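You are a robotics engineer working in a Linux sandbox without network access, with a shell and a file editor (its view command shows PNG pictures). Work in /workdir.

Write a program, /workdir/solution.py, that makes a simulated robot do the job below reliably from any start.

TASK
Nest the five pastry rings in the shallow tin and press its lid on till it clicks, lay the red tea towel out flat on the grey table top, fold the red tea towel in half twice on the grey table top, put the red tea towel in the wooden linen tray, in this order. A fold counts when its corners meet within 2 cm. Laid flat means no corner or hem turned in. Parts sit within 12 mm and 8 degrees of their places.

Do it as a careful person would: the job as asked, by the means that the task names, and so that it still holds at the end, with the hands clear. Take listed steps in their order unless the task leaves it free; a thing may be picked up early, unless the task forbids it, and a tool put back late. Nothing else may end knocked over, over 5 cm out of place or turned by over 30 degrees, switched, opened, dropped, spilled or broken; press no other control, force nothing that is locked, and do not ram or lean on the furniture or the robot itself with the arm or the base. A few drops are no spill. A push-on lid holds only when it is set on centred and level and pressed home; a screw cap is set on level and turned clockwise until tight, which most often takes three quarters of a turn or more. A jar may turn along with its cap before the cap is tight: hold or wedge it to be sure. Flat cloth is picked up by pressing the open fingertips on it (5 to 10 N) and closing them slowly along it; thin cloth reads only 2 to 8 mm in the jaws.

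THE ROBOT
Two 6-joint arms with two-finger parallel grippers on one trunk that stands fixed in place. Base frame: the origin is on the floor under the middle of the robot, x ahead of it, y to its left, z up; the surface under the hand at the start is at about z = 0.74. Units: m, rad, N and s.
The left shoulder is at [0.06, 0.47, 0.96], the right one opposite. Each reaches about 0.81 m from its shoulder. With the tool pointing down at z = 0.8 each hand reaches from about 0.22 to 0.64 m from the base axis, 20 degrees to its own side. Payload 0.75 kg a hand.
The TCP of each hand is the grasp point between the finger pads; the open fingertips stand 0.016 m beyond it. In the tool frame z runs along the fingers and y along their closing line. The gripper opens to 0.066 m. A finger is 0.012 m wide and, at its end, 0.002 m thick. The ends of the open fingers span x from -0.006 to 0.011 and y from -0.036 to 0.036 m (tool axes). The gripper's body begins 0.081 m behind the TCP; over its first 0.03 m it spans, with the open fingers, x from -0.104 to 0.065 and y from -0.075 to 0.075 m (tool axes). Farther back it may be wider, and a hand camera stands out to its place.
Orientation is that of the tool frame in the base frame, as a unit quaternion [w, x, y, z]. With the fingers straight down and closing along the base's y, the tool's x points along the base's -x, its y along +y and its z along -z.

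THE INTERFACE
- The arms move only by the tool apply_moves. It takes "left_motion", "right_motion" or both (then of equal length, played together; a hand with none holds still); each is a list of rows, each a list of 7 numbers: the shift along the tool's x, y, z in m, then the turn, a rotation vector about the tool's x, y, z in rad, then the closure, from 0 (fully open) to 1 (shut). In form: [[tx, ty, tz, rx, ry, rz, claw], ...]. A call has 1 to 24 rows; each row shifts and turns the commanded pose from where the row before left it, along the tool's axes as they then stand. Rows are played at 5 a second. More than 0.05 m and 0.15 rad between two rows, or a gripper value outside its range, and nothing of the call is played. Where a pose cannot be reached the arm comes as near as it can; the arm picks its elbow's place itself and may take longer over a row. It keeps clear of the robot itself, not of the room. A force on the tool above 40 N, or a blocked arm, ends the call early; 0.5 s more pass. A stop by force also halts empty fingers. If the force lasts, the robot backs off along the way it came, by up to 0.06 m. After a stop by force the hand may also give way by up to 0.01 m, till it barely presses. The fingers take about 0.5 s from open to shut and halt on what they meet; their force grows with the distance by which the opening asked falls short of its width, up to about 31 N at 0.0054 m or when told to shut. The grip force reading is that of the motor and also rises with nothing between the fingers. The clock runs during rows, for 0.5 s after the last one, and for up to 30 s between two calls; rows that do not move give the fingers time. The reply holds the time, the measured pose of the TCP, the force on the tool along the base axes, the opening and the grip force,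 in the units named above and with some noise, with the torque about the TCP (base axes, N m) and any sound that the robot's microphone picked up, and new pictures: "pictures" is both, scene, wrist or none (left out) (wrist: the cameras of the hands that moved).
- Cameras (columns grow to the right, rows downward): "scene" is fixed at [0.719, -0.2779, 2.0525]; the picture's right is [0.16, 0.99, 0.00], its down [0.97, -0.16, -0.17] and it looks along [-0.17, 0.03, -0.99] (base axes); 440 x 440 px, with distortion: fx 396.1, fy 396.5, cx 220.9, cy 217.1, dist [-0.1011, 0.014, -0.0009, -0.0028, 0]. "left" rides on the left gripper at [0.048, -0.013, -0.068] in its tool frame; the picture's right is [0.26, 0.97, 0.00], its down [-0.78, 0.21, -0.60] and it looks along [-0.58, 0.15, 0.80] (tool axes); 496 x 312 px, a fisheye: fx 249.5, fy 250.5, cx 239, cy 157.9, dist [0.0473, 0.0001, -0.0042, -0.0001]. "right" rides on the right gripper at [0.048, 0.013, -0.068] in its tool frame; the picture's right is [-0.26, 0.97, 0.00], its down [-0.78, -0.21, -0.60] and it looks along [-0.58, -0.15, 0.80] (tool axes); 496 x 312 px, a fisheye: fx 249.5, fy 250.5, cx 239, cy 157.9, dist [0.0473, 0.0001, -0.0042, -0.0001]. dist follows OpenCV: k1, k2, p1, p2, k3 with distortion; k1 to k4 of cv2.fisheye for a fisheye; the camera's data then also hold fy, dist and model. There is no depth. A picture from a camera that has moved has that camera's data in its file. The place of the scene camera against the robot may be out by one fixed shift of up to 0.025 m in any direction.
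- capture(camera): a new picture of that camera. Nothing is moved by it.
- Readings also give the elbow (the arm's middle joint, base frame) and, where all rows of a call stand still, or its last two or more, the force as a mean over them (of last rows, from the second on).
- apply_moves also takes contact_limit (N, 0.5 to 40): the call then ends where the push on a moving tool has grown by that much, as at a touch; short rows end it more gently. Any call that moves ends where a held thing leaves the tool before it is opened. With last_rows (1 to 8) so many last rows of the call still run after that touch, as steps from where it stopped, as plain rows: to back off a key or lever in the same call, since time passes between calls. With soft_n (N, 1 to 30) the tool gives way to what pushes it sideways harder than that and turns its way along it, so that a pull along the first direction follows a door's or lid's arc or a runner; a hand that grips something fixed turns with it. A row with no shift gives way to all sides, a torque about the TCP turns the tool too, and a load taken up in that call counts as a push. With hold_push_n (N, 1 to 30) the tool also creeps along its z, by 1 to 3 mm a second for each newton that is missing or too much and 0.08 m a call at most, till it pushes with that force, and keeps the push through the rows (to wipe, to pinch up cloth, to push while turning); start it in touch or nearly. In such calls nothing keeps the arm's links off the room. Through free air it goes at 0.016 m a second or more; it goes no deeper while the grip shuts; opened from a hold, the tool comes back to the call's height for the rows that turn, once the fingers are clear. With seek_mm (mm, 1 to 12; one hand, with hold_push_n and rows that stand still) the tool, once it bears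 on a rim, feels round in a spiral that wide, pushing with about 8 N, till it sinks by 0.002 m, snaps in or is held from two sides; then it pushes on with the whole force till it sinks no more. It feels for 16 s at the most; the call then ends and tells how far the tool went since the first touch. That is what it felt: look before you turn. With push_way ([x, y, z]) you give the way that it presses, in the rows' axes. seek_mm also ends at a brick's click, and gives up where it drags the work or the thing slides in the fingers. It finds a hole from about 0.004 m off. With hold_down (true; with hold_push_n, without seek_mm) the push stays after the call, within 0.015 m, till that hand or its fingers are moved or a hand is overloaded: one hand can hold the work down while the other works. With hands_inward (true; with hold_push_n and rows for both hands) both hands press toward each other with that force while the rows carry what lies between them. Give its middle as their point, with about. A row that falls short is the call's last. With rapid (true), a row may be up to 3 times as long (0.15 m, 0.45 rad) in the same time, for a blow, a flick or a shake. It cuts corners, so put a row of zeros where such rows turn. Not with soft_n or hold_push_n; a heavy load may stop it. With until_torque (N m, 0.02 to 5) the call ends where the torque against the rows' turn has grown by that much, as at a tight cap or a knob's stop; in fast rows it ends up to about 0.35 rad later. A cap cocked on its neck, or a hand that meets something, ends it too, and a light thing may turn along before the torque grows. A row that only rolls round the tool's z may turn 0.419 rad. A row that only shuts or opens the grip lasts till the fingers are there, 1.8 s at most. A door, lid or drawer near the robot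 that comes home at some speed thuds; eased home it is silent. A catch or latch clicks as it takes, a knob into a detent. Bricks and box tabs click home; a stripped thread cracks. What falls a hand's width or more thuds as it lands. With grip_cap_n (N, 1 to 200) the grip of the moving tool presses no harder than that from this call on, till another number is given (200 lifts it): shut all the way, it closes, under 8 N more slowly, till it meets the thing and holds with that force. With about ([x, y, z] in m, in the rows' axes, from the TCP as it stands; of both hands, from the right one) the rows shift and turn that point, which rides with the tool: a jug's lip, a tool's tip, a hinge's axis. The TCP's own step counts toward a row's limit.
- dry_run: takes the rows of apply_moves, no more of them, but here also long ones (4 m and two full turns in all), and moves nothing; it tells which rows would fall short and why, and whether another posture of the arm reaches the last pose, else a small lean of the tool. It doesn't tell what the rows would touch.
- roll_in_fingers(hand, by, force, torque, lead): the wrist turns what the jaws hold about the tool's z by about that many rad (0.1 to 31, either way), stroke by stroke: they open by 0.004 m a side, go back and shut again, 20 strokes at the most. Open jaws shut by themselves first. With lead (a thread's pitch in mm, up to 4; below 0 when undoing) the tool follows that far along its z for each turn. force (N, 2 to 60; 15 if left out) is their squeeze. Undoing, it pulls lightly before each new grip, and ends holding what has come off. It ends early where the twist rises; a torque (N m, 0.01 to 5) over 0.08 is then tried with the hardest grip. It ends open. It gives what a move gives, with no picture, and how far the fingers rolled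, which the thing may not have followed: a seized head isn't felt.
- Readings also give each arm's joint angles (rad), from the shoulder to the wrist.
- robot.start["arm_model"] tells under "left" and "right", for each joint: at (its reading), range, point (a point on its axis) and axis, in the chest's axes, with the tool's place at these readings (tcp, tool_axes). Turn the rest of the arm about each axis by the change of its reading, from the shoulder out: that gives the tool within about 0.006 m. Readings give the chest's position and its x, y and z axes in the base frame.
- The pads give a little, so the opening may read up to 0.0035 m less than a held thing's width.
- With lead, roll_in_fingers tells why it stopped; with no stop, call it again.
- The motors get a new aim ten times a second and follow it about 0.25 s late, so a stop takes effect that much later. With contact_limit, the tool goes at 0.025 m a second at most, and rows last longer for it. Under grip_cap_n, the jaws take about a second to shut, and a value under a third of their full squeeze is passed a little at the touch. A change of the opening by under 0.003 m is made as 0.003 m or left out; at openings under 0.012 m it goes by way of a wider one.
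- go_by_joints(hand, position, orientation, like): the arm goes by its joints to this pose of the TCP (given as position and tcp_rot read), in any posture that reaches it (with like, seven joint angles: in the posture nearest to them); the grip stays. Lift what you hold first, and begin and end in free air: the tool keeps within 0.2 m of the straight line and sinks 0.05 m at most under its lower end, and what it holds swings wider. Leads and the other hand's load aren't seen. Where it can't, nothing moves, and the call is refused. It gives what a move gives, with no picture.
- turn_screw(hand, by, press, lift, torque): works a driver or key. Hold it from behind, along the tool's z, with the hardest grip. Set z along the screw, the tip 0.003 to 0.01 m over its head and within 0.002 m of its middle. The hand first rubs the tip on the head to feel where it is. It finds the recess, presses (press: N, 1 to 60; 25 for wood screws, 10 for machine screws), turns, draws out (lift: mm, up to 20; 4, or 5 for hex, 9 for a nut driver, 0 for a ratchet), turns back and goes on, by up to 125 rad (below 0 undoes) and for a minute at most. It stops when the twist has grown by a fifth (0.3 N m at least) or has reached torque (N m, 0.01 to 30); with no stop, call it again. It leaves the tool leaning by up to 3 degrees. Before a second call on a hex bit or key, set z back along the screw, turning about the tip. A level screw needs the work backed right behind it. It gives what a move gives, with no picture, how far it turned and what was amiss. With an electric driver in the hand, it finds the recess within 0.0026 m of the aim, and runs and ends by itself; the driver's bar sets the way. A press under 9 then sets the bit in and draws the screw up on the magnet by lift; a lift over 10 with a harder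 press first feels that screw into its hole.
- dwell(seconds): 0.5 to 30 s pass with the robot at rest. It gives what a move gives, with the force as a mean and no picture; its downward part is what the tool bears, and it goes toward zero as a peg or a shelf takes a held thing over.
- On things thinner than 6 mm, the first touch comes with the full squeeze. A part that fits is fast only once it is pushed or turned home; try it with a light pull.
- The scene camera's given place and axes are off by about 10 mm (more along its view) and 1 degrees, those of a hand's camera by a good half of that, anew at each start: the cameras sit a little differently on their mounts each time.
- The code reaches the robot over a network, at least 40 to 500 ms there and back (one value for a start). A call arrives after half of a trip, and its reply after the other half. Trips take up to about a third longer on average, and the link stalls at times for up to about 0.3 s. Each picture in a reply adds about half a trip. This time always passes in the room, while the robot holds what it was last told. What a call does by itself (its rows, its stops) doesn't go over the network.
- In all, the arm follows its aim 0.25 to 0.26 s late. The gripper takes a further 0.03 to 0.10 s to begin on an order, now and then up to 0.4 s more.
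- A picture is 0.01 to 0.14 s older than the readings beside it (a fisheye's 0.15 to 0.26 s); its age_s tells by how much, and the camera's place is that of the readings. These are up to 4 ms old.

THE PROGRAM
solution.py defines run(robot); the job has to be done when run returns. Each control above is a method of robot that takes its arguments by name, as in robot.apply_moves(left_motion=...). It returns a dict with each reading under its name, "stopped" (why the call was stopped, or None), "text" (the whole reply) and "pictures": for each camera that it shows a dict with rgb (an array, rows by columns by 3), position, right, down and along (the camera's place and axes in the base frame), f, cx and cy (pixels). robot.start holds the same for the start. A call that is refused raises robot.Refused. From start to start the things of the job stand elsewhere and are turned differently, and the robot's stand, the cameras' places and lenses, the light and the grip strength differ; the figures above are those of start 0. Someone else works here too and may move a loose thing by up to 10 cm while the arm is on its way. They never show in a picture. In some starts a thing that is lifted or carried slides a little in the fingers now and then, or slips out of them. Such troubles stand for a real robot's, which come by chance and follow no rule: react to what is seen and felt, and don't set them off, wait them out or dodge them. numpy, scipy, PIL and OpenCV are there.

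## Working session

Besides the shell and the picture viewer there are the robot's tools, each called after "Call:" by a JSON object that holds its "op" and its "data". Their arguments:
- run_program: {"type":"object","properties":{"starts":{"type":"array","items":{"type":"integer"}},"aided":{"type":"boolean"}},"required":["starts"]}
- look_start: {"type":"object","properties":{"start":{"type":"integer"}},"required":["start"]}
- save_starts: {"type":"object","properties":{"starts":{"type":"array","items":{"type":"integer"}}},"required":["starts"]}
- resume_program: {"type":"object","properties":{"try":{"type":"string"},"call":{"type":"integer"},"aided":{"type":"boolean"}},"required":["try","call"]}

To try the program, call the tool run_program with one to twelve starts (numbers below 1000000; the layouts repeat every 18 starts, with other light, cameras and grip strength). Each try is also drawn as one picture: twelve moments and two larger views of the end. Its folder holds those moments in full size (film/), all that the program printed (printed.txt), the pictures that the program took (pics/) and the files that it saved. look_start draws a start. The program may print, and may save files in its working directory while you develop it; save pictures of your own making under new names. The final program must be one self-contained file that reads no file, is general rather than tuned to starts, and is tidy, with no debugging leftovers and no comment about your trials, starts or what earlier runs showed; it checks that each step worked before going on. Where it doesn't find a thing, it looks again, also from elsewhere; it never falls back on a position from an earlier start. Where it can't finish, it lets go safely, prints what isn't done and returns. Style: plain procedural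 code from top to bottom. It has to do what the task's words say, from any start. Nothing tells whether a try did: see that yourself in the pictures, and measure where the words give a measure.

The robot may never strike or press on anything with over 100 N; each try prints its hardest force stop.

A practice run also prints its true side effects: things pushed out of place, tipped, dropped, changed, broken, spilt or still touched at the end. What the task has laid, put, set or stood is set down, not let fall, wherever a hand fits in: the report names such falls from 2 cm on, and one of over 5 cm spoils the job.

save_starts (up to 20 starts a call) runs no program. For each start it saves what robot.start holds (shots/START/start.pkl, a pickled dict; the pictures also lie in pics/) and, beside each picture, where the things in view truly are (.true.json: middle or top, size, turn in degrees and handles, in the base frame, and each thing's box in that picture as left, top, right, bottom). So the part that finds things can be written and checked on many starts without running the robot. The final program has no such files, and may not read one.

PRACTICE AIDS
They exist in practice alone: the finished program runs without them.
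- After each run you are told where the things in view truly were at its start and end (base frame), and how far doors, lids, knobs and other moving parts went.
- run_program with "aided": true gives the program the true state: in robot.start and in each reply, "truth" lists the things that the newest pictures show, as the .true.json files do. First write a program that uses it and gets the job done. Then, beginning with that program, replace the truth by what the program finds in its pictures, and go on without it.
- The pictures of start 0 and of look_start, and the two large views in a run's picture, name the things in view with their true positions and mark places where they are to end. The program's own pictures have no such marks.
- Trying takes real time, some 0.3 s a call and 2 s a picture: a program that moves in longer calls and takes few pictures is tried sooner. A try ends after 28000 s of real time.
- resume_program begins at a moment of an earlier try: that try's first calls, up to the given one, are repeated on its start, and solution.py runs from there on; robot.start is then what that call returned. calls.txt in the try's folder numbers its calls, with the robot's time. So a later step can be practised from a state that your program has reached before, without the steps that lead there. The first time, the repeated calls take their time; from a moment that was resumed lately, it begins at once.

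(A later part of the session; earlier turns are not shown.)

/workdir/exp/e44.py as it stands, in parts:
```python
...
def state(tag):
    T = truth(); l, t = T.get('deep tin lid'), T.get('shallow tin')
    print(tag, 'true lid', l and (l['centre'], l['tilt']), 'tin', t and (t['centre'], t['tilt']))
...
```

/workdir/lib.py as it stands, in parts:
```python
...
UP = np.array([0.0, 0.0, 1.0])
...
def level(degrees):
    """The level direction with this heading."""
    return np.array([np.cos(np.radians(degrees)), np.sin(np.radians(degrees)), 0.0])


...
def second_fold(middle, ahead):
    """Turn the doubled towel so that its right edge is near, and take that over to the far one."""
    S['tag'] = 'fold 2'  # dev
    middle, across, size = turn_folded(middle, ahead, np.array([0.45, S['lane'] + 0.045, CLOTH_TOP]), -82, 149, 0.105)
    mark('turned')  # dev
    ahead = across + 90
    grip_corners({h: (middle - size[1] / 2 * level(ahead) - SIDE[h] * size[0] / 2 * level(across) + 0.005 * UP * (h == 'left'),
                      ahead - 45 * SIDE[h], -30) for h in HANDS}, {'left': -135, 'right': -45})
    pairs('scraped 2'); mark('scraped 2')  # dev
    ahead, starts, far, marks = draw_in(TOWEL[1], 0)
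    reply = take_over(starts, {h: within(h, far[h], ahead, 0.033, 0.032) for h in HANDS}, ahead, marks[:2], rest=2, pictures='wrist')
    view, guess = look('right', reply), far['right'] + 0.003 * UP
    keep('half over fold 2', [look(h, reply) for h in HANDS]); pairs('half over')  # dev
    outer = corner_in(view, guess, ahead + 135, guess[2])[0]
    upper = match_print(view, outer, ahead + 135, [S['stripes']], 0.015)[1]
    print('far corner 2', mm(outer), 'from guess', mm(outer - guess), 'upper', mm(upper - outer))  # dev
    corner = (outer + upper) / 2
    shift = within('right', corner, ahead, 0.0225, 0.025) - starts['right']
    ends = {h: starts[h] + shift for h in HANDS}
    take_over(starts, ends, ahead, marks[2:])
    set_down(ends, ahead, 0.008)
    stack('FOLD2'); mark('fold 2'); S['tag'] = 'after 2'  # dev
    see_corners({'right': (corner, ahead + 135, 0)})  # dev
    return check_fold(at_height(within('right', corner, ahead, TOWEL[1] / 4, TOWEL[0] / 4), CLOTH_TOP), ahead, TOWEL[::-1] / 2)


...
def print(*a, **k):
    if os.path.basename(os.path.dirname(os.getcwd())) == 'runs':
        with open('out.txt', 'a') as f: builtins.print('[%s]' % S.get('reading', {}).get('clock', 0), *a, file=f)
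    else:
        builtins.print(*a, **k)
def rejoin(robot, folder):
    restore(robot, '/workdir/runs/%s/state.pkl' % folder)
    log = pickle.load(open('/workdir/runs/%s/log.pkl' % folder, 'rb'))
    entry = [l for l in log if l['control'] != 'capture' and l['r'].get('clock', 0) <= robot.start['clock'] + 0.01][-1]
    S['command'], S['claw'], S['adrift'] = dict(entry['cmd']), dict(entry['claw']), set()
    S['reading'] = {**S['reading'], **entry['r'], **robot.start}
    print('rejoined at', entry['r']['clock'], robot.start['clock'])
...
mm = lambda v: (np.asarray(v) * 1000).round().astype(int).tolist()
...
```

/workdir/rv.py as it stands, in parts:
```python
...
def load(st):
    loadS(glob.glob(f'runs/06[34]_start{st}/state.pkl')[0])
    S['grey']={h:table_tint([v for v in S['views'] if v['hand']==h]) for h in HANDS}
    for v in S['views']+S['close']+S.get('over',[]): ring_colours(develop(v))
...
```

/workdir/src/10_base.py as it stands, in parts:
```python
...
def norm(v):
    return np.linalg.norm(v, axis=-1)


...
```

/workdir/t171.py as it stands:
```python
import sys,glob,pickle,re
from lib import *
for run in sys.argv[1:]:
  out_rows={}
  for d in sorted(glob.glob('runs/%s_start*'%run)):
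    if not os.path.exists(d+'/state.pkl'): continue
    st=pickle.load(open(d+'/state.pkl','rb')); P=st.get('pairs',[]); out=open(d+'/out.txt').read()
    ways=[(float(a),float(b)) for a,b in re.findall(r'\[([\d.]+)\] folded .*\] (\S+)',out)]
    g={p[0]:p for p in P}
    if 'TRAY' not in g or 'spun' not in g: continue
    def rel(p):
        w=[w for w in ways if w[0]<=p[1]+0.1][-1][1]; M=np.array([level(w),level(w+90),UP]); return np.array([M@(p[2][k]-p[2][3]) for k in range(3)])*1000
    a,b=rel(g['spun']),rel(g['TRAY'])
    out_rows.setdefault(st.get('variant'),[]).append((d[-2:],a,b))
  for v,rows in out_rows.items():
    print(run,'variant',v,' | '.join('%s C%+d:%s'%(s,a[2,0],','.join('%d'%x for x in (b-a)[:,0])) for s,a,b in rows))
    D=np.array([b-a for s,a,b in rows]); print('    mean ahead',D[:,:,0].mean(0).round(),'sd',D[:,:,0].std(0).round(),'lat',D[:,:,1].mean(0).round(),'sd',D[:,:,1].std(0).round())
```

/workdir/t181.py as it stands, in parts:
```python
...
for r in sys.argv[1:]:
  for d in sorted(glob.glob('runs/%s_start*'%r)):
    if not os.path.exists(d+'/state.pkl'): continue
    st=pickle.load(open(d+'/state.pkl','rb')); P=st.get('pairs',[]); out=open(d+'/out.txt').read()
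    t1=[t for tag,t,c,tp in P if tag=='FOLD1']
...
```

View /workdir/v/a.png

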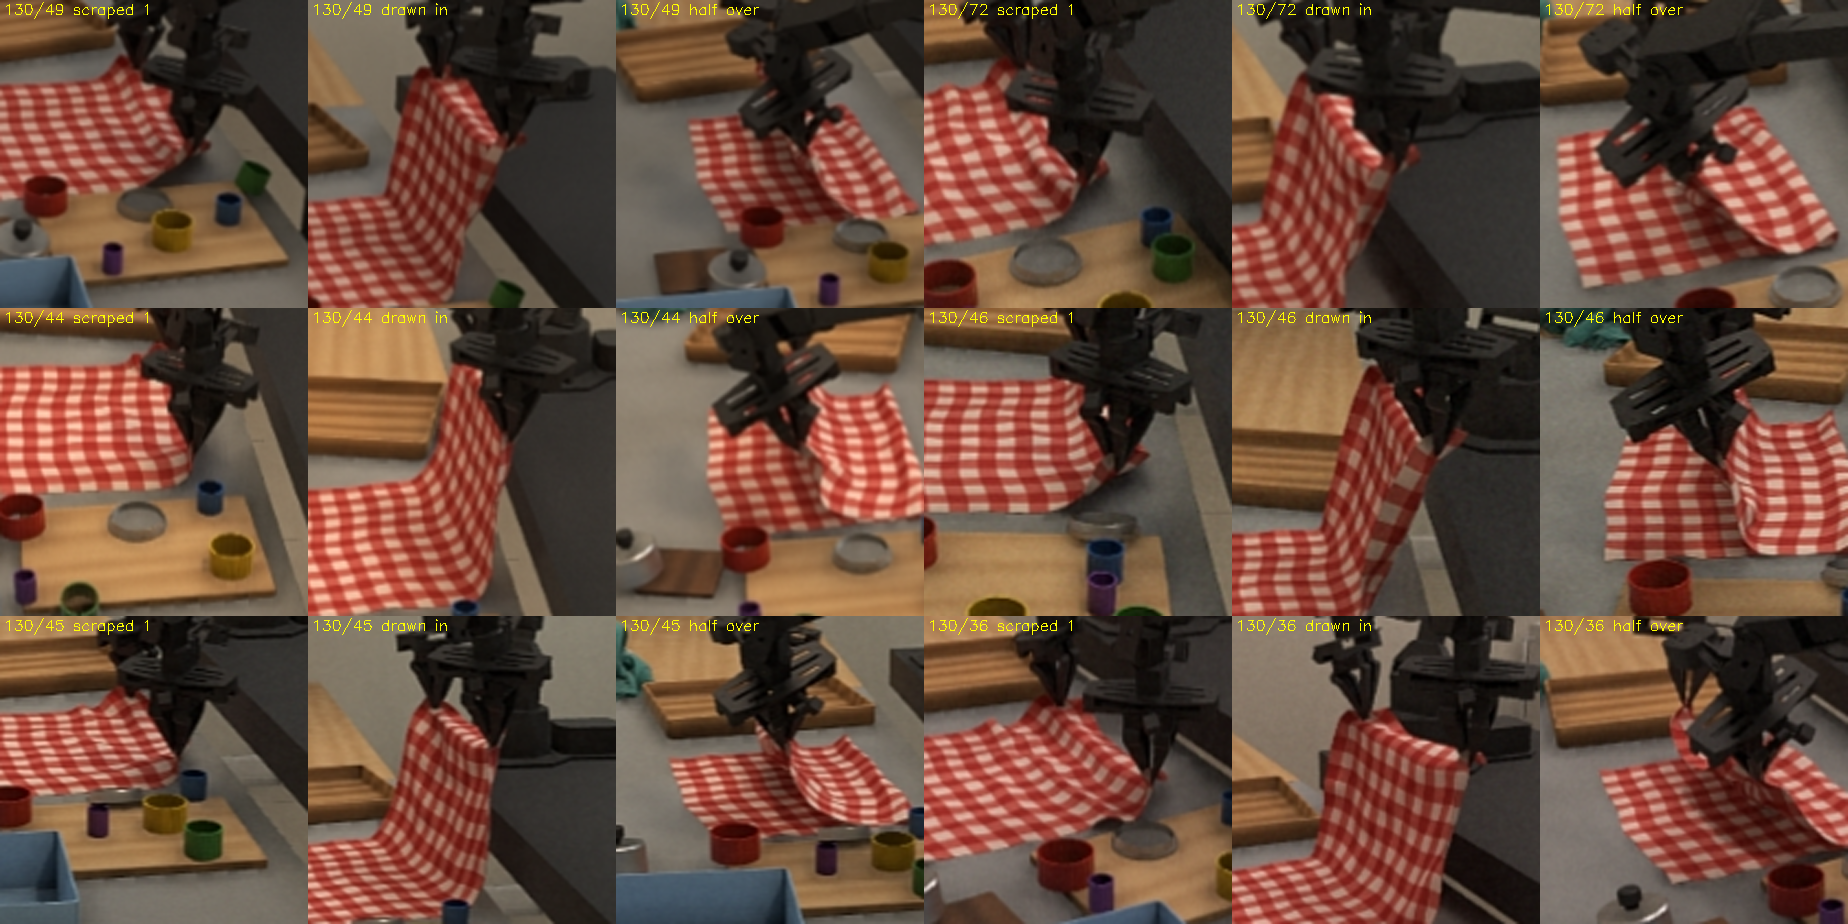

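```bash
cd /workdir; cat > t183.py <<'EOF'
import sys,glob,pickle,re
from lib import *
tags=sys.argv[1].split(',')
for r in sys.argv[2:]:
  for d in sorted(glob.glob('runs/%s_start*'%r)):
    if not os.path.exists(d+'/state.pkl'): continue
    st=pickle.load(open(d+'/state.pkl','rb')); P=st.get('pairs',[]); out=open(d+'/out.txt').read()
    t1=[t for tag,t,c,tp in P if tag=='FOLD1']; t2=[t for tag,t,c,tp in P if tag=='FOLD2']
    if not t2: continue
    w=[float(b) for a,b in re.findall(r'\[([\d.]+)\] folded .*\] (\S+)',out) if float(a)<=t2[0]+.1][-1]+90
    M=np.array([level(w),level(w+90),UP]); f=lambda v:'%3d,%3d,%2d'%tuple(mm(M@v))
    Q={tag:(c,tp) for tag,t,c,tp in P if t1[0]<t<=t2[0]}
    D=Q['over'][0][3]
    g=re.findall(r"scraped .*'right', (\S+),",out[:out.index('scraped 2')])[-1]
    s='%s/%s g%s tip %s'%(r,d[-2:],g[3:],f(Q['down'][1]['right']-D))
    for tag in tags:
        if tag in Q: c=Q[tag][0]; s+=' |%s B%s C%s'%(tag[:3],f(c[1]-D),f(c[2]-D))
    s+=' D%s'%f(Q['FOLD2'][0][3]-D)
    print(s)
EOF
python3 t183.py over,opened,eased,FOLD2 127 128 130
```

```text
127/61 g024 tip -18, 43, 3 |ove B-33, 34,50 C-28, 40,45 |FOL B  3,  3, 6 C  2,  5, 7 D-12, -3, 0
127/62 g028 tip -18, 32, 5 |ove B-31, 34,42 C-32, 35,42 |FOL B -2,  0, 9 C  0,  2, 9 D-10,-11, 0
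127/64 g025 tip -30, 32, 5 |ove B-45, 22,48 C-32, 38,44 |FOL B  0, -8,12 C  0,  3, 6 D -3, -8, 0
127/65 g026 tip -22, 27, 6 |ove B-44, 16,32 C-32, 30,28 |FOL B -4, -9, 9 C-11, -1,15 D -9, -3, 0
127/67 g024 tip -31, 28, 2 |ove B-39, 33,51 C-37, 33,43 |FOL B  1, -3, 5 C -5, -1, 7 D-11,-12, 0
127/69 g025 tip -22, 26, 8 |ove B-27, 27,40 C-29, 30,41 |FOL B  9, 23, 5 C  4, 10, 3 D  2, 15, 0
127/70 g024 tip -28, 41, 3 |ove B-47, 33,52 C-42, 36,43 |FOL B -7,  3, 9 C -9,  8, 9 D -9, -6, 0
127/71 g025 tip -29, 29, 7 |ove B-35, 33,50 C-37, 33,41 |FOL B 22, -9, 0 C 11, -9,12 D -2,-17, 0
127/72 g025 tip -30, 32, 5 |ove B-40, 32,51 C-41, 34,44 |FOL B -1, -4,10 C -9,  0,11 D -8,-10, 0
128/38 g026 tip -15, 34, 7 |ove B-42, 25,47 C-26, 34,25 |ope B-11, 12,31 C-25, 28,28 |eas B -9,  1,24 C -7, 13,21 |FOL B  3,-11, 6 C -3,  8,12 D -5, -7, 0
128/61 g024 tip -30, 28, 7 |ove B-46, 15,22 C-44, 24,37 |ope B-23,  0,23 C-22, 29,40 |eas B-12,  0,19 C -8, 22,41 |FOL B 14,-41, 3 C 20,-12,33 D 15,-23, 0
128/62 g024 tip -19, 23, 8 |ove B-36, 22,36 C-34, 31,39 |ope B-11,  4, 8 C -4, 11,15 |eas B-10,  1, 5 C  2,  3,11 |FOL B-11,  0, 4 C  2,  1, 7 D -3, -6, 0
128/63 g024 tip -15, 29, 3 |ove B-30, 20,51 C-23, 29,40 |ope B -4, -7,15 C-14,  9,15 |eas B -3,-13,11 C -4,  6,13 |FOL B -2,-16, 2 C -7,  2,12 D-13,-12, 0
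128/64 g026 tip -21, 30, 8 |ove B-35, 12,40 C-20, 40,36 |ope B -4,  4,16 C -3, 29,17 |eas B -2, -3, 6 C -7, 17,26 |FOL B -3, -4, 3 C -3,  9, 6 D-10,  5, 0
128/65 g024 tip  -6, 30, 9 |ove B-37, 18,40 C-22, 30,40 |ope B -5, -2,32 C  9, 11,24 |eas B 11,-13,12 C 12,  6,16 |FOL B 11,-14, 8 C 12,  3, 6 D -2, -9, 0
128/66 g024 tip -16, 42, 5 |ove B-26, 39,39 C-26, 42,43 |ope B-14, 43,28 C-28, 48,28 |eas B 17, 25,14 C  6, 18,31 |FOL B 23, 24, 0 C 19,  3, 6 D -7,-11, 0
128/67 g027 tip -32, 29, 4 |ove B-37, 32,45 C-32, 32,31 |ope B-12,  4,15 C-17, 13,23 |eas B -9,  2,13 C -6,  9,13 |FOL B -6, -1,10 C -5,  5,11 D -8, -8, 0
128/69 g025 tip -16, 15, 8 |ove B-32,  8,46 C-24, 22,41 |ope B  1,-10,23 C  3, -1,28 |eas B 12,-19, 3 C  9,-10,18 |FOL B 12,-18, 3 C 11,-11, 4 D -3, -7, 0
128/70 g026 tip  -9, 36, 4 |ove B-25, 31,47 C-24, 35,40 |ope B -6,  9,34 C -3, 19,21 |eas B 10,-10,14 C  5,  7,15 |FOL B 12,-10, 8 C  8,  5, 8 D -4,-10, 0
128/71 g026 tip -20, 33, 6 |ove B-29, 24,35 C-24, 34,38 |ope B  1,  6,19 C  2, 13,24 |eas B  5, -1,13 C  4,  7,13 |FOL B  4, -4, 7 C  5,  2, 7 D -3, -6, 0
130/36 g027 tip -18, 24, 6 |ove B-35, 21,44 C-29, 20,29 |ope B-11, -8,10 C-33, 15,24 |eas B -6,-10, 7 C -3, -4,13 |FOL B -5,-12, 5 C -2, -7, 5 D -9, -2, 0
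130/39 g029 tip -19, 27, 9 |ove B-42, 20,41 C-29, 26,20 |ope B -5,  4,23 C -3, 11,23 |eas B -1, -1,19 C -3, 11,23 |FOL B  1, -4,11 C  2,  5,15 D  2,  0, 0
130/41 g027 tip -26, 23, 8 |ove B-40, 21,37 C-31, 31,21 |ope B-18, -3,22 C-10, 11,27 |eas B-11, -6,16 C -5,  5,20 |FOL B -7,-12,10 C -3,  2,14 D -2, -9, 0
130/43 g026 tip -17, 17, 9 |ove B-36,  5,47 C-27, 14,17 |ope B -7,-12,23 C-24, 14,25 |eas B  0,-21, 0 C -9,-15,20 |FOL B -1,-22, 0 C -5,-20,11 D -7, -6, 0
130/44 g024 tip  -8, 24, 8 |ove B-21, 28,33 C-26, 20,27 |ope B  8,  5,40 C  1, 10,31 |eas B 11, 12,44 C 14, 18,37 |FOL B 36,-13, 0 C 24,  1, 9 D  5, -9, 0
130/45 g024 tip -20, 32, 7 |ove B-28, 24,38 C-26, 32,43 |ope B  0,  9,11 C  1, -2,17 |eas B  1,  8, 3 C 11, -1, 0 |FOL B  0,  7, 3 C 12, -3, 0 D -4, -4, 0
130/46 g026 tip -24, 23, 6 |ove B-36, 19,39 C-33, 23,40 |ope B -8,  3, 9 C-18, 15,23 |eas B  3, -1,11 C  1,  1,12 |FOL B  1, -2, 7 C  2, -1, 8 D -5, -2, 0
130/47 g025 tip -29, 18, 6 |ove B-41, 18,44 C-41, 22,44 |ope B-15,  5,24 C-22,  8,26 |eas B -9, -3,12 C-13, -1,20 |FOL B-10, -7, 8 C -9, -9,10 D -9,-10, 0
130/48 g027 tip -20, 28, 5 |ove B-31, 19,43 C-32, 20,41 |ope B -7,  1,23 C-11, 17,25 |eas B  0, -4,11 C -6,  6,24 |FOL B  0, -6, 8 C -7, -5,23 D-11, -8, 0
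130/49 g027 tip -23, 18, 5 |ove B-29, 16,43 C-26, 21,43 |ope B  0, -1,14 C -1,  4,25 |eas B  9, -7, 9 C  7, -4, 9 |FOL B  7,-10, 6 C  6, -9, 7 D -7, -4, 0
130/61 g026 tip  -7, 26,11 |ove B-34, 13,42 C-25, 21,42 |ope B -3,-12,30 C  4, -3,27 |eas B  8,-24, 1 C  9, -7,23 |FOL B  7,-26, 2 C 11,-12, 5 D  2, -2, 0
130/72 g023 tip   2, 27,10 |ove B-22, 18,47 C-15, 33,45 |ope B 13, -1,50 C 19, 34,41 |eas B 16,  1,51 C 11, 45,55 |FOL B 39,-36, 0 C 37,-22, 2 D  2,-12, 0
```

```bash
cd /workdir; cat > t184.py <<'EOF'
import sys,glob,pickle,re
from lib import *
rows=[]
for r in sys.argv[1:]:
  for d in sorted(glob.glob('runs/%s_start*'%r)):
    if not os.path.exists(d+'/state.pkl'): continue
    st=pickle.load(open(d+'/state.pkl','rb')); P=st.get('pairs',[]); out=open(d+'/out.txt').read()
    t1=[t for tag,t,c,tp in P if tag=='FOLD1']; t2=[t for tag,t,c,tp in P if tag=='FOLD2']; t3=[(t,c) for tag,t,c,tp in P if tag=='TRAY']
    if not t2: continue
    W=[(float(a),float(b)) for a,b in re.findall(r'\[([\d.]+)\] folded .*\] (\S+)',out)]
    w=[b for a,b in W if a<=t2[0]+.1][-1]+90
    M=np.array([level(w),level(w+90)]); f=lambda v:1000*(M@v)
    Q={tag:(c,tp) for tag,t,c,tp in P if t1[0]<t<=t2[0]}
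    m=re.search(r'far corner 2 (\[.*?\]) from guess (\[.*?\]) upper (\[.*?\])',out); outer=np.array(eval(m[1]))/1000; up=np.array(eval(m[3]))/1000
    ho=Q['half over'][0]; ov=Q['over'][0]; F=Q['FOLD2'][0]
    row=dict(id='%s/%s'%(r,d[-2:]),verr=f(outer-ho[3]),up=f(up),AD=f(ho[0]-ho[3]),Dmove=f(ov[3]-ho[3]),over=f(ov[2]-ov[3]),tipC=f(Q['over'][1]['right']-ov[2]),F=np.array([f(F[k]-F[3]) for k in range(4)]),Dend=f(F[3]-ov[3]))
    if t3:
        w=[b for a,b in W if a<=t3[0][0]+.1][-1]; M=np.array([level(w),level(w+90)]); c=t3[0][1]; row['T']=np.array([f(c[k]-c[3]) for k in range(4)])
    rows.append(row)
pickle.dump(rows,open('rows.pkl','wb'))
np.set_printoptions(precision=0,suppress=True)
for r in rows: print(r['id'],*['%s %-11s'%(k,r[k].round()) for k in ('verr','up','AD','Dmove','over','tipC','Dend')],'C',r['F'][2].round())
np.set_printoptions(precision=1)
for k in ('verr','up','AD','Dmove','over','tipC','Dend'): a=np.array([r[k] for r in rows]); print(k,a.mean(0),a.std(0))
EOF
python3 t184.py 127 128 130
```

```text
127/61 verr [ 3. 11.]   up [5. 3.]     AD [-3. 12.]   Dmove [-5. -3.]   over [-28.  40.] tipC [9. 5.]     Dend [-12.  -3.] C [13.  8.]
127/62 verr [12.  2.]   up [3. 3.]     AD [ 2. 13.]   Dmove [3. 0.]     over [-32.  35.] tipC [14.  0.]   Dend [-10. -11.] C [10. 13.]
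127/64 verr [-2.  1.]   up [ 3. -0.]   AD [-5.  8.]   Dmove [ 2. -1.]   over [-32.  38.] tipC [ 4. -5.]   Dend [-3. -8.]   C [ 4. 11.]
127/65 verr [11. -2.]   up [ 1. -1.]   AD [-3.  4.]   Dmove [ 7. -2.]   over [-32.  30.] tipC [10. -2.]   Dend [-9. -3.]   C [-1.  2.]
127/67 verr [-3. -3.]   up [1. 3.]     AD [-6. 12.]   Dmove [ 1. -1.]   over [-37.  33.] tipC [ 6. -2.]   Dend [-11. -12.] C [ 6. 10.]
127/69 verr [ 1. -4.]   up [4. 2.]     AD [-6. 13.]   Dmove [-1. -1.]   over [-29.  30.] tipC [ 7. -3.]   Dend [ 2. 15.]   C [ 2. -4.]
127/70 verr [7. 8.]     up [4. 3.]     AD [-5. 11.]   Dmove [ 9. -2.]   over [-42.  36.] tipC [14.  6.]   Dend [-9. -6.]   C [-0. 14.]
127/71 verr [-1.  0.]   up [ 2. -0.]   AD [-7.  8.]   Dmove [ 1. -1.]   over [-37.  33.] tipC [6. 2.]     Dend [ -2. -17.] C [13.  8.]
127/72 verr [0. 1.]     up [2. 1.]     AD [-12.  12.] Dmove [ 4. -3.]   over [-41.  34.] tipC [12. -0.]   Dend [ -8. -10.] C [-1. 10.]
128/38 verr [23.  6.]   up [ 2. -0.]   AD [ 5. 12.]   Dmove [17. -3.]   over [-26.  34.] tipC [10.  0.]   Dend [-5. -7.]   C [ 1. 15.]
128/61 verr [ 5. -0.]   up [ 4. -2.]   AD [-3. -5.]   Dmove [13. -2.]   over [-44.  24.] tipC [14.  6.]   Dend [ 15. -23.] C [ 5. 10.]
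128/62 verr [14.  2.]   up [ 3. -1.]   AD [4. 8.]     Dmove [13.  4.]   over [-34.  31.] tipC [11. -4.]   Dend [-3. -6.]   C [5. 6.]
128/63 verr [10.  7.]   up [ 1. -0.]   AD [3. 7.]     Dmove [ 1. -0.]   over [-23.  29.] tipC [9. 9.]     Dend [-13. -12.] C [ 6. 14.]
128/64 verr [10.  2.]   up [ 2. -0.]   AD [3. 8.]     Dmove [ 8. -2.]   over [-20.  40.] tipC [  0. -11.] Dend [-10.   5.] C [8. 4.]
128/65 verr [15.  1.]   up [2. 1.]     AD [1. 9.]     Dmove [ 1. -1.]   over [-22.  30.] tipC [15.  0.]   Dend [-2. -9.]   C [14. 12.]
128/66 verr [6. 8.]     up [6. 9.]     AD [-1. 18.]   Dmove [-0. -5.]   over [-26.  42.] tipC [8. 5.]     Dend [ -7. -11.] C [26. 14.]
128/67 verr [ 2. -1.]   up [5. 6.]     AD [ 1. 16.]   Dmove [12. -1.]   over [-32.  32.] tipC [ 2. -1.]   Dend [-8. -8.]   C [ 3. 13.]
128/69 verr [  7. -11.] up [-0. -1.]   AD [-6.  4.]   Dmove [ 1. -0.]   over [-24.  22.] tipC [ 7. -5.]   Dend [-3. -7.]   C [14. -5.]
128/70 verr [15. 10.]   up [3. 1.]     AD [1. 8.]     Dmove [ 2. -1.]   over [-24.  35.] tipC [14.  7.]   Dend [ -4. -10.] C [11. 14.]
128/71 verr [ 1. -1.]   up [6. 7.]     AD [ 2. 11.]   Dmove [ 3. -3.]   over [-24.  34.] tipC [ 3. -1.]   Dend [-3. -6.]   C [9. 8.]
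130/36 verr [7. 0.]     up [ 4. -0.]   AD [4. 7.]     Dmove [ 3. -2.]   over [-29.  20.] tipC [12.  4.]   Dend [-9. -2.]   C [ 8. -5.]
130/39 verr [10.  3.]   up [ 1. -1.]   AD [1. 8.]     Dmove [ 8. -0.]   over [-29.  26.] tipC [ 6. -2.]   Dend [ 2. -0.]   C [-0.  5.]
130/41 verr [13. -1.]   up [ 1. -0.]   AD [-1. 11.]   Dmove [17. -0.]   over [-31.  31.] tipC [ 4. -7.]   Dend [-2. -9.]   C [-1. 11.]
130/43 verr [ 6. -2.]   up [ 6. -3.]   AD [-11.  -6.] Dmove [3. 3.]     over [-27.  14.] tipC [7. 3.]     Dend [-7. -6.]   C [  2. -13.]
130/44 verr [10. -4.]   up [6. 4.]     AD [ 3. 12.]   Dmove [ 1. -2.]   over [-26.  20.] tipC [14.  4.]   Dend [ 5. -9.]   C [19. 10.]
130/45 verr [8. 7.]     up [ 8. 12.]   AD [ 4. 18.]   Dmove [7. 3.]     over [-26.  32.] tipC [5. 3.]     Dend [-4. -4.]   C [16.  0.]
130/46 verr [ 5. -0.]   up [ 1. -0.]   AD [-4.  8.]   Dmove [6. 1.]     over [-33.  23.] tipC [ 8. -0.]   Dend [-5. -2.]   C [6. 1.]
130/47 verr [ 1. -4.]   up [ 1. -2.]   AD [-9.  1.]   Dmove [ 7. -1.]   over [-41.  22.] tipC [12. -2.]   Dend [ -9. -10.] C [0. 1.]
130/48 verr [5. 6.]     up [ 2. -2.]   AD [-1.  5.]   Dmove [ 2. -0.]   over [-32.  20.] tipC [13.  7.]   Dend [-11.  -8.] C [4. 3.]
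130/49 verr [ 3. -2.]   up [ 1. -1.]   AD [-1.  9.]   Dmove [3. 2.]     over [-26.  21.] tipC [ 3. -2.]   Dend [-7. -4.]   C [12. -5.]
130/61 verr [17.  7.]   up [ 0. -8.]   AD [-6. -4.]   Dmove [ 5. -0.]   over [-25.  21.] tipC [14.  5.]   Dend [ 2. -2.]   C [  9. -10.]
130/72 verr [20.  4.]   up [ 1. -0.]   AD [ 6. 12.]   Dmove [-0. -1.]   over [-15.  33.] tipC [12. -2.]   Dend [  2. -12.] C [35. -9.]
verr [7.5 1.5] [6.3 4.7]
up [2.8 1. ] [2.1 3.7]
AD [-1.5  8.4] [4.7 5.7]
Dmove [ 4.8 -0.8] [5.1 1.8]
over [-29.7  29.6] [6.6 6.8]
tipC [8.9 0.6] [4.1 4.5]
Dend [-4.7 -6.7] [5.7 6.3]
```

```bash
cd /workdir; cat > t185.py <<'EOF'
import pickle,numpy as np
from scipy.optimize import minimize
np.set_printoptions(precision=1,suppress=True)
R=pickle.load(open('rows.pkl','rb'))
F=np.array([r['F'] for r in R]); ov=np.array([r['over'] for r in R]); run=np.array([r['id'][:3] for r in R])
has=np.array(['T' in r for r in R]); T=np.array([r.get('T',r['F']*np.nan) for r in R])
def demean(X):
    X=X.copy()
    for k in set(run): X[run==k]-=np.nanmean(X[run==k],0)
    return X
sp=lambda X:np.linalg.norm(X[...,:,None,:]-X[...,None,:,:],axis=-1).max((-1,-2))
dF=demean(F); dT=demean(T); do=demean(ov); sh=np.nanmean(T-F,0)
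print('shift',sh[:3].tolist(),'sd',np.nanstd(T-F,0)[:3].round(1).tolist())
print('sd F',dF.std(0)[:3].round(1).tolist(),'sd T',np.nanstd(dT,0)[:3].round(1).tolist())
print('B-C F',(dF[:,1]-dF[:,2]).std(0),'T',np.nanstd(dT[:,1]-dT[:,2],0))
def score(dF,dT,sh,name):
    best=None
    def f(x,soft=True):
        b=np.r_[x.reshape(3,2),[[0,0]]]; a=sp(dF+b); t=sp(dT[has]+b+sh)
        if soft: return -np.mean(1/(1+np.exp((np.maximum(a[has],t)-20)/3)))
        return np.mean(a<=20),np.mean(t<=20),np.mean((a[has]<=20)&(t<=20)),np.median(t)
    x=minimize(f,-sh[:3].ravel()/2,method='Powell').x
    print(name,x.round(),np.round(f(x,False),2).tolist())
score(dF,dT,sh,'bias')
for k in (1,2):
    for j in (0,1): print('slope',k,j,np.polyfit(do[:,j],dF[:,k,j],1)[0].round(2),np.polyfit(do[has,j],dT[has,k,j],1)[0].round(2))
aF,aT=dF.copy(),dT.copy()
for X in (aF,aT): X[:,1:3]-=0.6*do[:,None]
score(aF,aT,sh,'aim')
score(aF,aT,sh*0,'aim+no mean shift')
score(aF,aF,sh*0,'aim+no shift')
bF,bT=aF.copy(),aT.copy()
for X in (bF,bT): X[:,1]-=0.4*(aF[:,1]-aF[:,2])
score(bF,bT,sh,'aim+B')
bF,bT=aF.copy(),aT.copy()
for X in (bF,bT): X[:,1:3]-=0.5*(aF[:,1]-aF[:,2])[:,None]
score(bF,bT,sh,'aim+centre BC')
EOF
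python3 t185.py
```

```text
shift [[-5.334797991626511, -0.7830704196638686], [-7.180095149417681, 0.3051328607952419], [-17.17748913687723, -5.073593073816114]] sd [[4.3, 2.5], [7.0, 5.0], [7.0, 6.0]]
sd F [[3.4, 4.7], [9.9, 10.2], [7.9, 6.3]] sd T [[4.2, 4.7], [9.9, 12.3], [8.4, 8.8]]
B-C F [5.3 9.1] T [ 9.3 11.2]
bias [ 3.  0.  5. -1. 11.  1.] [0.75, 0.69, 0.66, 16.25]
slope 1 0 0.92 0.91
slope 1 1 0.85 0.92
slope 2 0 0.75 0.82
slope 2 1 0.48 0.72
aim [ 4.  1.  6. -1. 12.  2.] [0.78, 0.69, 0.66, 15.94]
aim+no mean shift [-1.  2.  2.  1. -0.  1.] [0.88, 0.76, 0.72, 15.15]
aim+no shift [-0.  3. -0.  1. -0.  3.] [0.88, 0.9, 0.9, 11.17]
aim+B [ 4.  2.  5. -0. 12.  3.] [0.84, 0.79, 0.76, 15.5]
aim+centre BC [ 3.  1.  5. -3. 12. -1.] [0.78, 0.72, 0.69, 17.3]
```

```bash
cd /workdir; grep -n "^TRAY\|^BOARD\|^TIP\|^JAW" src/*.py; python3 t171.py 124 128 130 | cut -c1-200; HAND=right HALF=45 python3 t182.py 7 3 'half over:1,over:1,pinned:1,opened:1,eased:1,combed:1,FOLD2' 130_start44 130_start72 128_start66 130_start46 130_start49
```

```text
src/10_base.py:14:JAW = 0.066                 # widest opening
src/10_base.py:15:TIP = 0.016                 # fingertips beyond the TCP
src/45_table.py:6:BOARD = np.array([0.270, 0.190, 0.012])
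src/45_table.py:7:TRAY = np.array([0.340, 0.260, 0.035])
124 variant None 36 C-14:5,-1,-1 | 37 C-5:-1,-5,-14 | 40 C-10:11,9,1 | 41 C-2:-4,-11,-11 | 43 C-8:-5,-7,-19 | 44 C-10:7,7,-2 | 45 C+11:-7,0,0 | 47 C-5:0,-3,-2 | 48 C-2:-5,-7,-9 | 51 C+4:0,6,0
    mean ahead [ 0. -1. -6.] sd [6. 7. 7.] lat [-2. -3. -8.] sd [4. 6. 9.]
128 variant 0 38 C+1:-10,-13,-17 | 62 C+3:-6,-10,-12 | 64 C+6:-2,0,-13 | 66 C+25:-7,-16,-27 | 70 C+7:-6,-8,-19
    mean ahead [ -7. -10. -18.] sd [3. 5. 5.] lat [-0.  2. -3.] sd [1. 3. 2.]
128 variant 1 63 C+5:0,0,-11 | 65 C+13:1,-1,-14 | 67 C-3:-3,-1,-12 | 69 C+12:-5,-5,-17
    mean ahead [ -2.  -3. -14.] sd [3. 2. 2.] lat [-2. -2. -6.] sd [1. 4. 7.]
130 variant 0 36 C+7:0,-3,-9 | 44 C+19:-14,-23,-22 | 46 C+8:-17,-3,-12 | 48 C+4:-7,-11,-15 | 72 C+36:-3,-11,-28
    mean ahead [ -9. -11. -18.] sd [7. 7. 7.] lat [-1. -6. -8.] sd [1. 6. 2.]
130 variant 1 39 C+1:-6,-3,-21 | 41 C-4:-4,0,-12 | 45 C+21:-10,-9,-9 | 47 C+0:0,-4,-8 | 49 C+11:-1,-27,-30 | 61 C+7:-4,-8,-23
    mean ahead [ -5.  -9. -18.] sd [3. 9. 8.] lat [0. 3. 3.] sd [4. 4. 5.]
```

View /workdir/v/a.png

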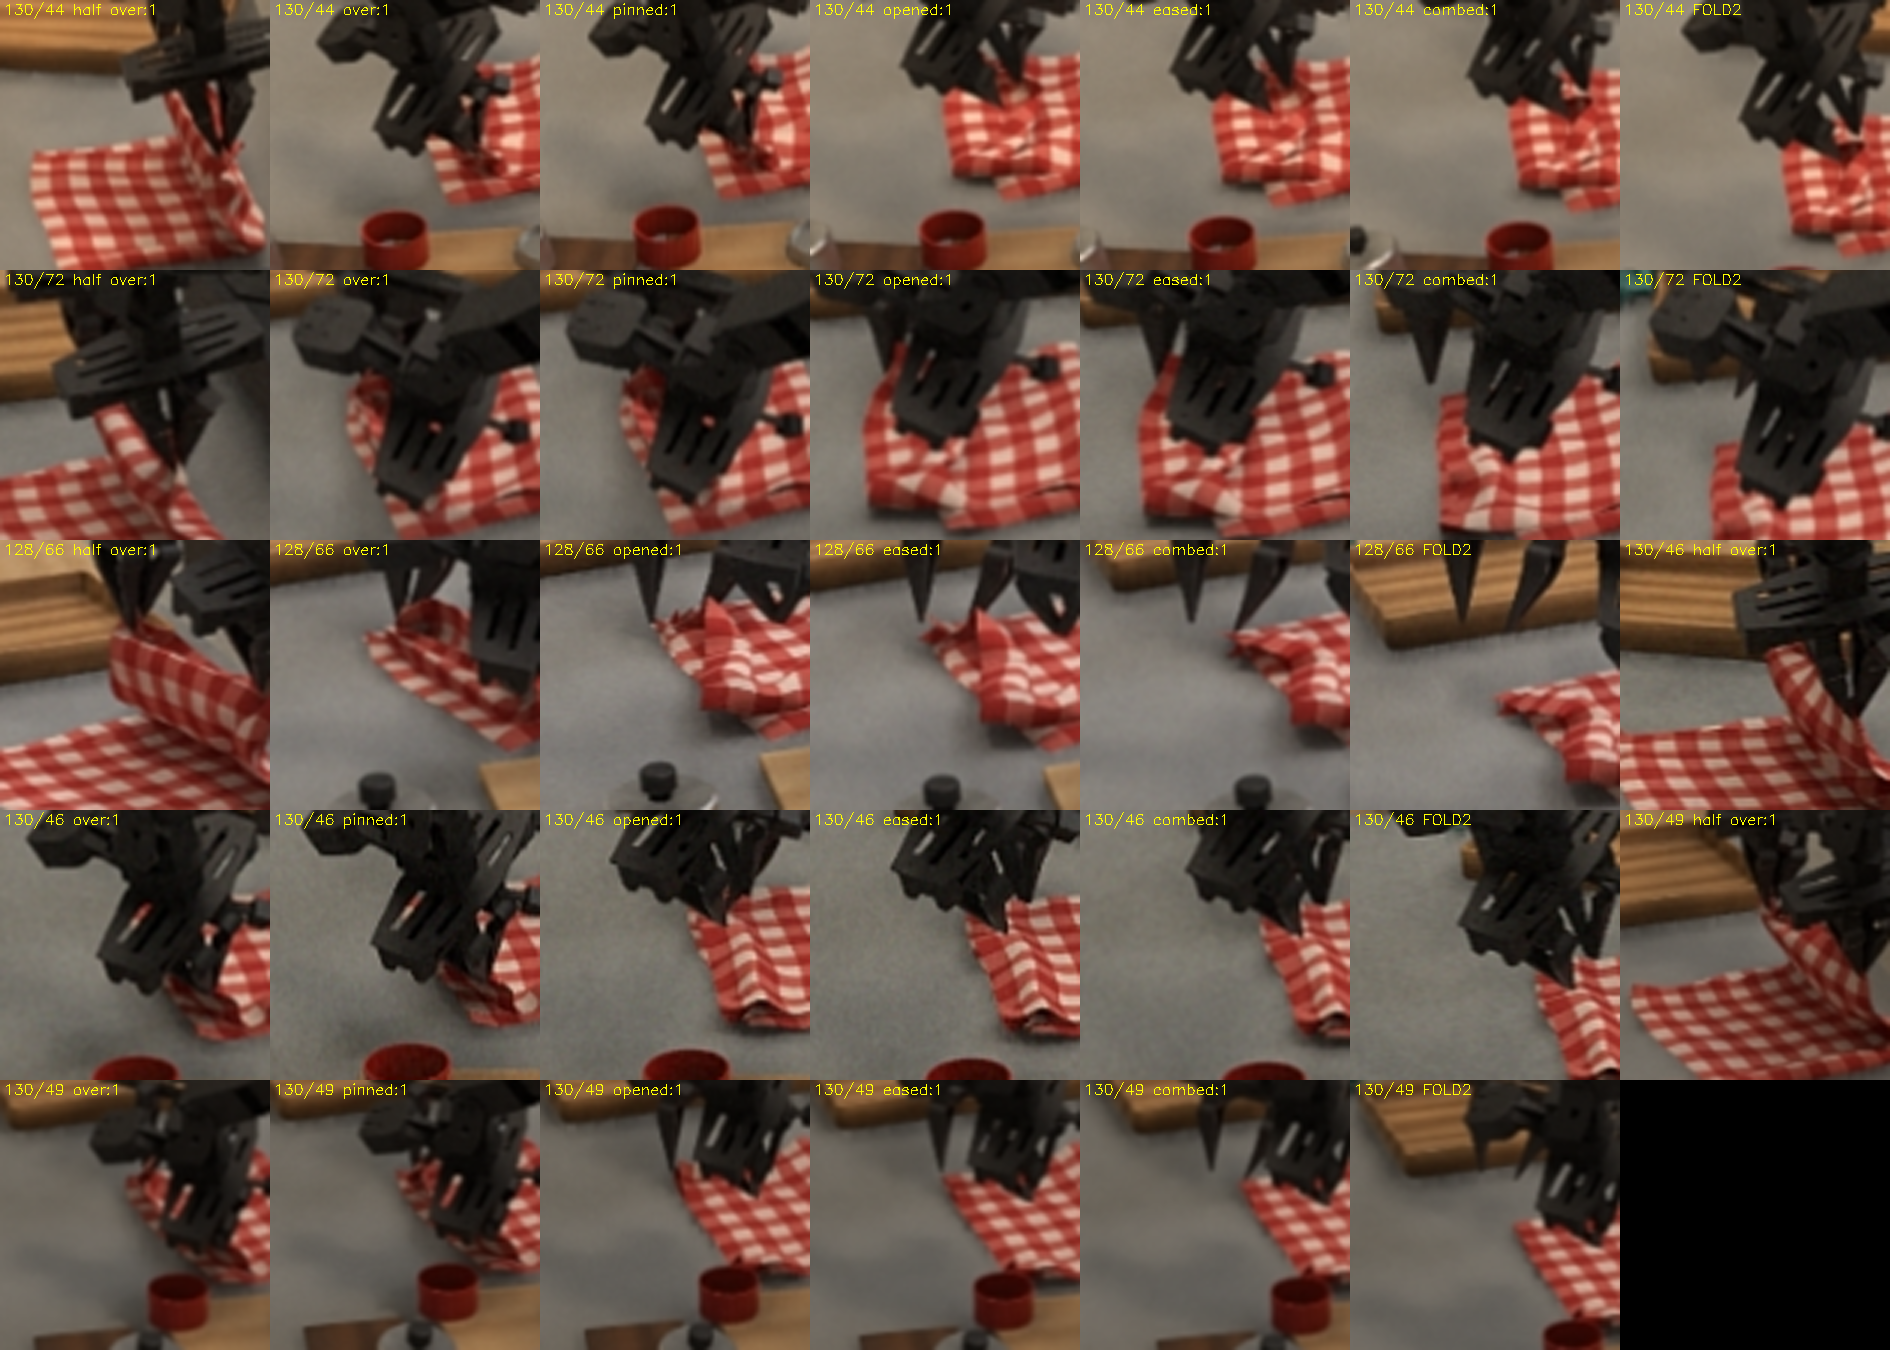

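```bash
cd /workdir; cp -r src src_ctx23; cat src/20_motion.py | sed -n 1,190p; cat build.sh; cat o.sh
```

```text
# ---------------------------------------------------------------- moving

def call(control, **arguments):
    reply = getattr(S['robot'], control)(**arguments)
    S['reading'] = {**S['reading'], **reply}
    S['heard'] += str(reply.get('heard') or '')
    return reply


def play(paths, claws=None, pictures=None, **options):
    """Send the hands through lists of commanded poses, one pose a row. Returns the last reply."""
    count = len(next(iter(paths.values())))
    for first in range(0, count, 24):
        motions = {}
        for h, poses in paths.items():
            rows = []
            for k in range(first, min(first + 24, count)):
                (p0, R0), (p, R) = S['command'][h], poses[k]
                if claws and h in claws:
                    S['claw'][h] = float(np.clip(claws[h][k], 0, 1))
                rows.append([float(v) for v in (*(R0.T @ (p - p0)), *rotvec(R0.T @ R), S['claw'][h])])
                S['command'][h] = (p, R)
            motions[h + '_motion'] = rows
        if pictures and first + 24 >= count:
            options['pictures'] = pictures
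        reply = call('apply_moves', **motions, **options)
        if reply['stopped'] or 'out of reach' in reply['text']:
            print('a move fell short:', reply['stopped'] or [reply[k] for k in reply if 'out of reach' in k])  # dev
            for h in paths:
                S['command'][h] = read_pose(h)
                S['adrift'].add(h)
            break
    return reply


def between(a, b, t):
    return a[0] + t * (b[0] - a[0]), a[1] @ rot(t * rotvec(a[1].T @ b[1]))


def eased(courses, speed, spin=0.6):
    """Rows along routes of commanded poses, with a soft start and end so that the arm does not overshoot."""
    cost = np.max([[max(norm(b[0] - a[0]) / speed, norm(rotvec(a[1].T @ b[1])) / spin,
                        abs(inverse(h, *b)[2] - inverse(h, *a)[2]) / spin, 1e-6)
                    for a, b in zip(route, route[1:])] for h, route in courses.items()], axis=0)
    marks = np.r_[0, np.cumsum(cost)] / 0.2
    for count in range(1, 400):
        k = np.arange(count)
        pace = np.minimum(1.0, np.minimum((k + 1) / 2.5, ((count - k) / 4.0) ** 1.5))
        if pace.sum() >= marks[-1]:
            break
    places = np.interp(np.cumsum(pace) / pace.sum() * marks[-1], marks, np.arange(len(marks)))
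    index = np.minimum(places.astype(int), len(cost) - 1)
    return {h: [between(route[i], route[i + 1], t - i) for i, t in zip(index, places)] for h, route in courses.items()}


def friction_lead(h, q, ways):
    """How far the command must lie beyond q for the joints to get there, moving these ways (-1 to 1)."""
    load = 1.0 + 2.6 * np.sin(q[1]) + 1.0 * np.sin(q[1] + q[2])
    rising = np.array([-0.006, -0.008 * load, -0.008, -0.006, -0.007, -0.006])
    sinking = np.array([0.006, 0.007, 0.012, 0.006, 0.007, 0.006])
    share = (np.clip(ways, -1, 1) + 1) / 2
    learned = S['lead'][h]
    return (1 - share) * (rising + learned[0]) + share * (sinking + learned[1])


def travel(ways, speed=0.22, claws=None, rest=0, **options):
    """Take the hands through lists of true poses (of equal length)."""
    courses, ends = {}, {}
    for h, poses in ways.items():
        before, last = read_joints(h), tool(h)
        courses[h] = [S['command'][h]]
        for pose in poses:
            q = joints_for(h, *pose)
            share = min(1.0, 0.03 / max(norm(pose[0] - last[0]), 0.2 * norm(rotvec(last[1].T @ pose[1])), 1e-6))
            near = before if share == 1.0 else joints_for(h, *between(pose, last, share))
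            way = np.clip((q - near) / 0.0012, -1, 1)
            courses[h].append(forward(h, q + friction_lead(h, q, way)))
            before, last = q, pose
        ends[h] = (q, way)
    paths = {h: path + path[-1:] * rest for h, path in eased(courses, speed).items()}
    count = len(next(iter(paths.values())))
    reply = play(paths, {h: [c] * count for h, c in (claws or {}).items()}, **options)
    S['last aim'] = ends
    return reply


def move(h, p, R, claw=None, **options):
    return travel({h: [(np.asarray(p, float), R)]}, claws=None if claw is None else {h: claw}, **options)


def learn_friction(h):
    """Take what the last move through free air left over into the lead of later ones."""
    q, way = S['last aim'][h]
    miss = np.clip(q - read_joints(h), -0.012, 0.012) * (np.abs(way) > 0.9)
    S['lead'][h] += np.array([np.where(way < 0, 0.7, 0.3), np.where(way > 0, 0.7, 0.3)]) * miss
    S['lead'][h] = np.clip(S['lead'][h], -0.025, 0.025)


def settle_both(poses, within=0.0015, tries=2, **options):
    """Move one or both hands through free air, then take up what the joints' friction has left over."""
    for _ in range(tries):
        reply = travel({h: [pose] for h, pose in poses.items()}, **{'speed': 0.1, **options})
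        for h in poses:
            learn_friction(h)
        if all(norm(tool(h)[0] - p) < within for h, (p, R) in poses.items()):
            break
    return reply


def settle(h, p, R, within=0.0008, tries=3, **options):
    return settle_both({h: (p, R)}, within, tries, **options)


def resync(h):
    """Bring the robot's aim and ours together again after a move that fell short."""
    p, R = read_pose(h)
    x, y, z, w = Rotation.from_matrix(R).as_quat()
    try:
        call('go_by_joints', hand=h, position=p.tolist(), orientation=[w, x, y, z])
    except S['robot'].Refused:
        pass
    S['command'][h] = (p, R)
    S['adrift'].discard(h)


def raised(pose, height):
    return at_height(pose[0], max(pose[0][2], height)), pose[1]


def routes(starts, goals):
    """Poses from start to goal for each hand, straight in the joints so that none passes its end, and without a dip."""
    ends = {h: (joints_for(h, *starts[h]), joints_for(h, *goals[h])) for h in goals}
    steps = np.linspace(0, 1, int(max(np.abs(b - a).max() for a, b in ends.values()) / 0.15) + 2)[1:]
    return {h: [raised(true_tool(h, a + t * (b - a), S['errors'][h]), min(starts[h][0][2], goals[h][0][2])) for t in steps]
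            for h, (a, b) in ends.items()}


def fly_both(goals, height, claw=None, **options):
    """One or both hands go up to a safe height, across, and down to their goals."""
    for h in S['adrift'] & set(goals):
        resync(h)
    starts = {h: raised(tool(h), height) for h in goals}
    across = routes(starts, {h: raised(goal, height) for h, goal in goals.items()})
    up = int(any(starts[h][0][2] > tool(h)[0][2] + 0.003 for h in goals))
    down = int(any(p[2] < height for p, _ in goals.values()))
    return travel({h: [starts[h]] * up + across[h] + [goals[h]] * down for h in goals},
                  claws=None if claw is None else {h: claw for h in goals}, **options)


def fly(h, goal, height, claw=None, **options):
    return fly_both({h: goal}, height, claw, **options)


def handiest(h, choices, hindrance=None):
    """Of choices (cost, pose, more places to be reached with its axes), the pose that suits the arm best."""
    best = (np.inf, None)
    for cost, (p, R), places in sorted(choices, key=lambda choice: choice[0]):
        if cost >= best[0]:
            break
        room = min(slack(h, place, R) for place in (p, *places))
        cost += 15 * max(0.0, 0.14 - room) + 50 * max(0.0, 0.04 - room)
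        if cost < best[0] and room > 0:
            best = min(best, (cost + (hindrance(p, R) if hindrance else 0), (p, R)), key=lambda choice: choice[0])
    if best[1] is None:
        raise Trouble('a place is out of reach')
    return best[1]


def claw_for(width):
    return 1 - min(width, JAW) / JAW


def jaws(widths, rows=3, **options):
    """Open or shut the fingers gradually while the hands stay."""
    claws = {h: list(np.linspace(S['claw'][h], claw_for(w), rows + 1)[1:]) + [claw_for(w)] for h, w in widths.items()}
    return play({h: [S['command'][h]] * (rows + 1) for h in widths}, claws, **options)


def begin(robot):
    S.update(robot=robot, reading=dict(robot.start), adrift=set(), heard='', held=None, things={}, drawn=0.0)
    S['command'] = {h: read_pose(h) for h in HANDS}
    S['claw'] = {h: claw_for(gap(h)) for h in HANDS}
    S['errors'] = {h: np.zeros(24) for h in HANDS}
    S['lead'] = {h: np.zeros((2, 6)) for h in HANDS}
#!/bin/bash
# build.sh [exp main]  -> solution.py
cd /workdir
if [ -n "$1" ]; then cat src/*.py exp/dev.py "$@" > solution.py; else cat src/*.py | grep -v '# dev$' > solution.py; fi
cat $(ls src/[0-8]*.py) exp/dev.py > lib.py
python3 -m py_compile solution.py
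#!/bin/bash
# o.sh RUN pattern [width]
cd /workdir; for d in runs/$1_*; do echo "== ${d##*start}"; sed 's/np.float64//g; s/array//g' $d/out.txt | grep -E "$2" | cut -c1-${3:-170}; done
```

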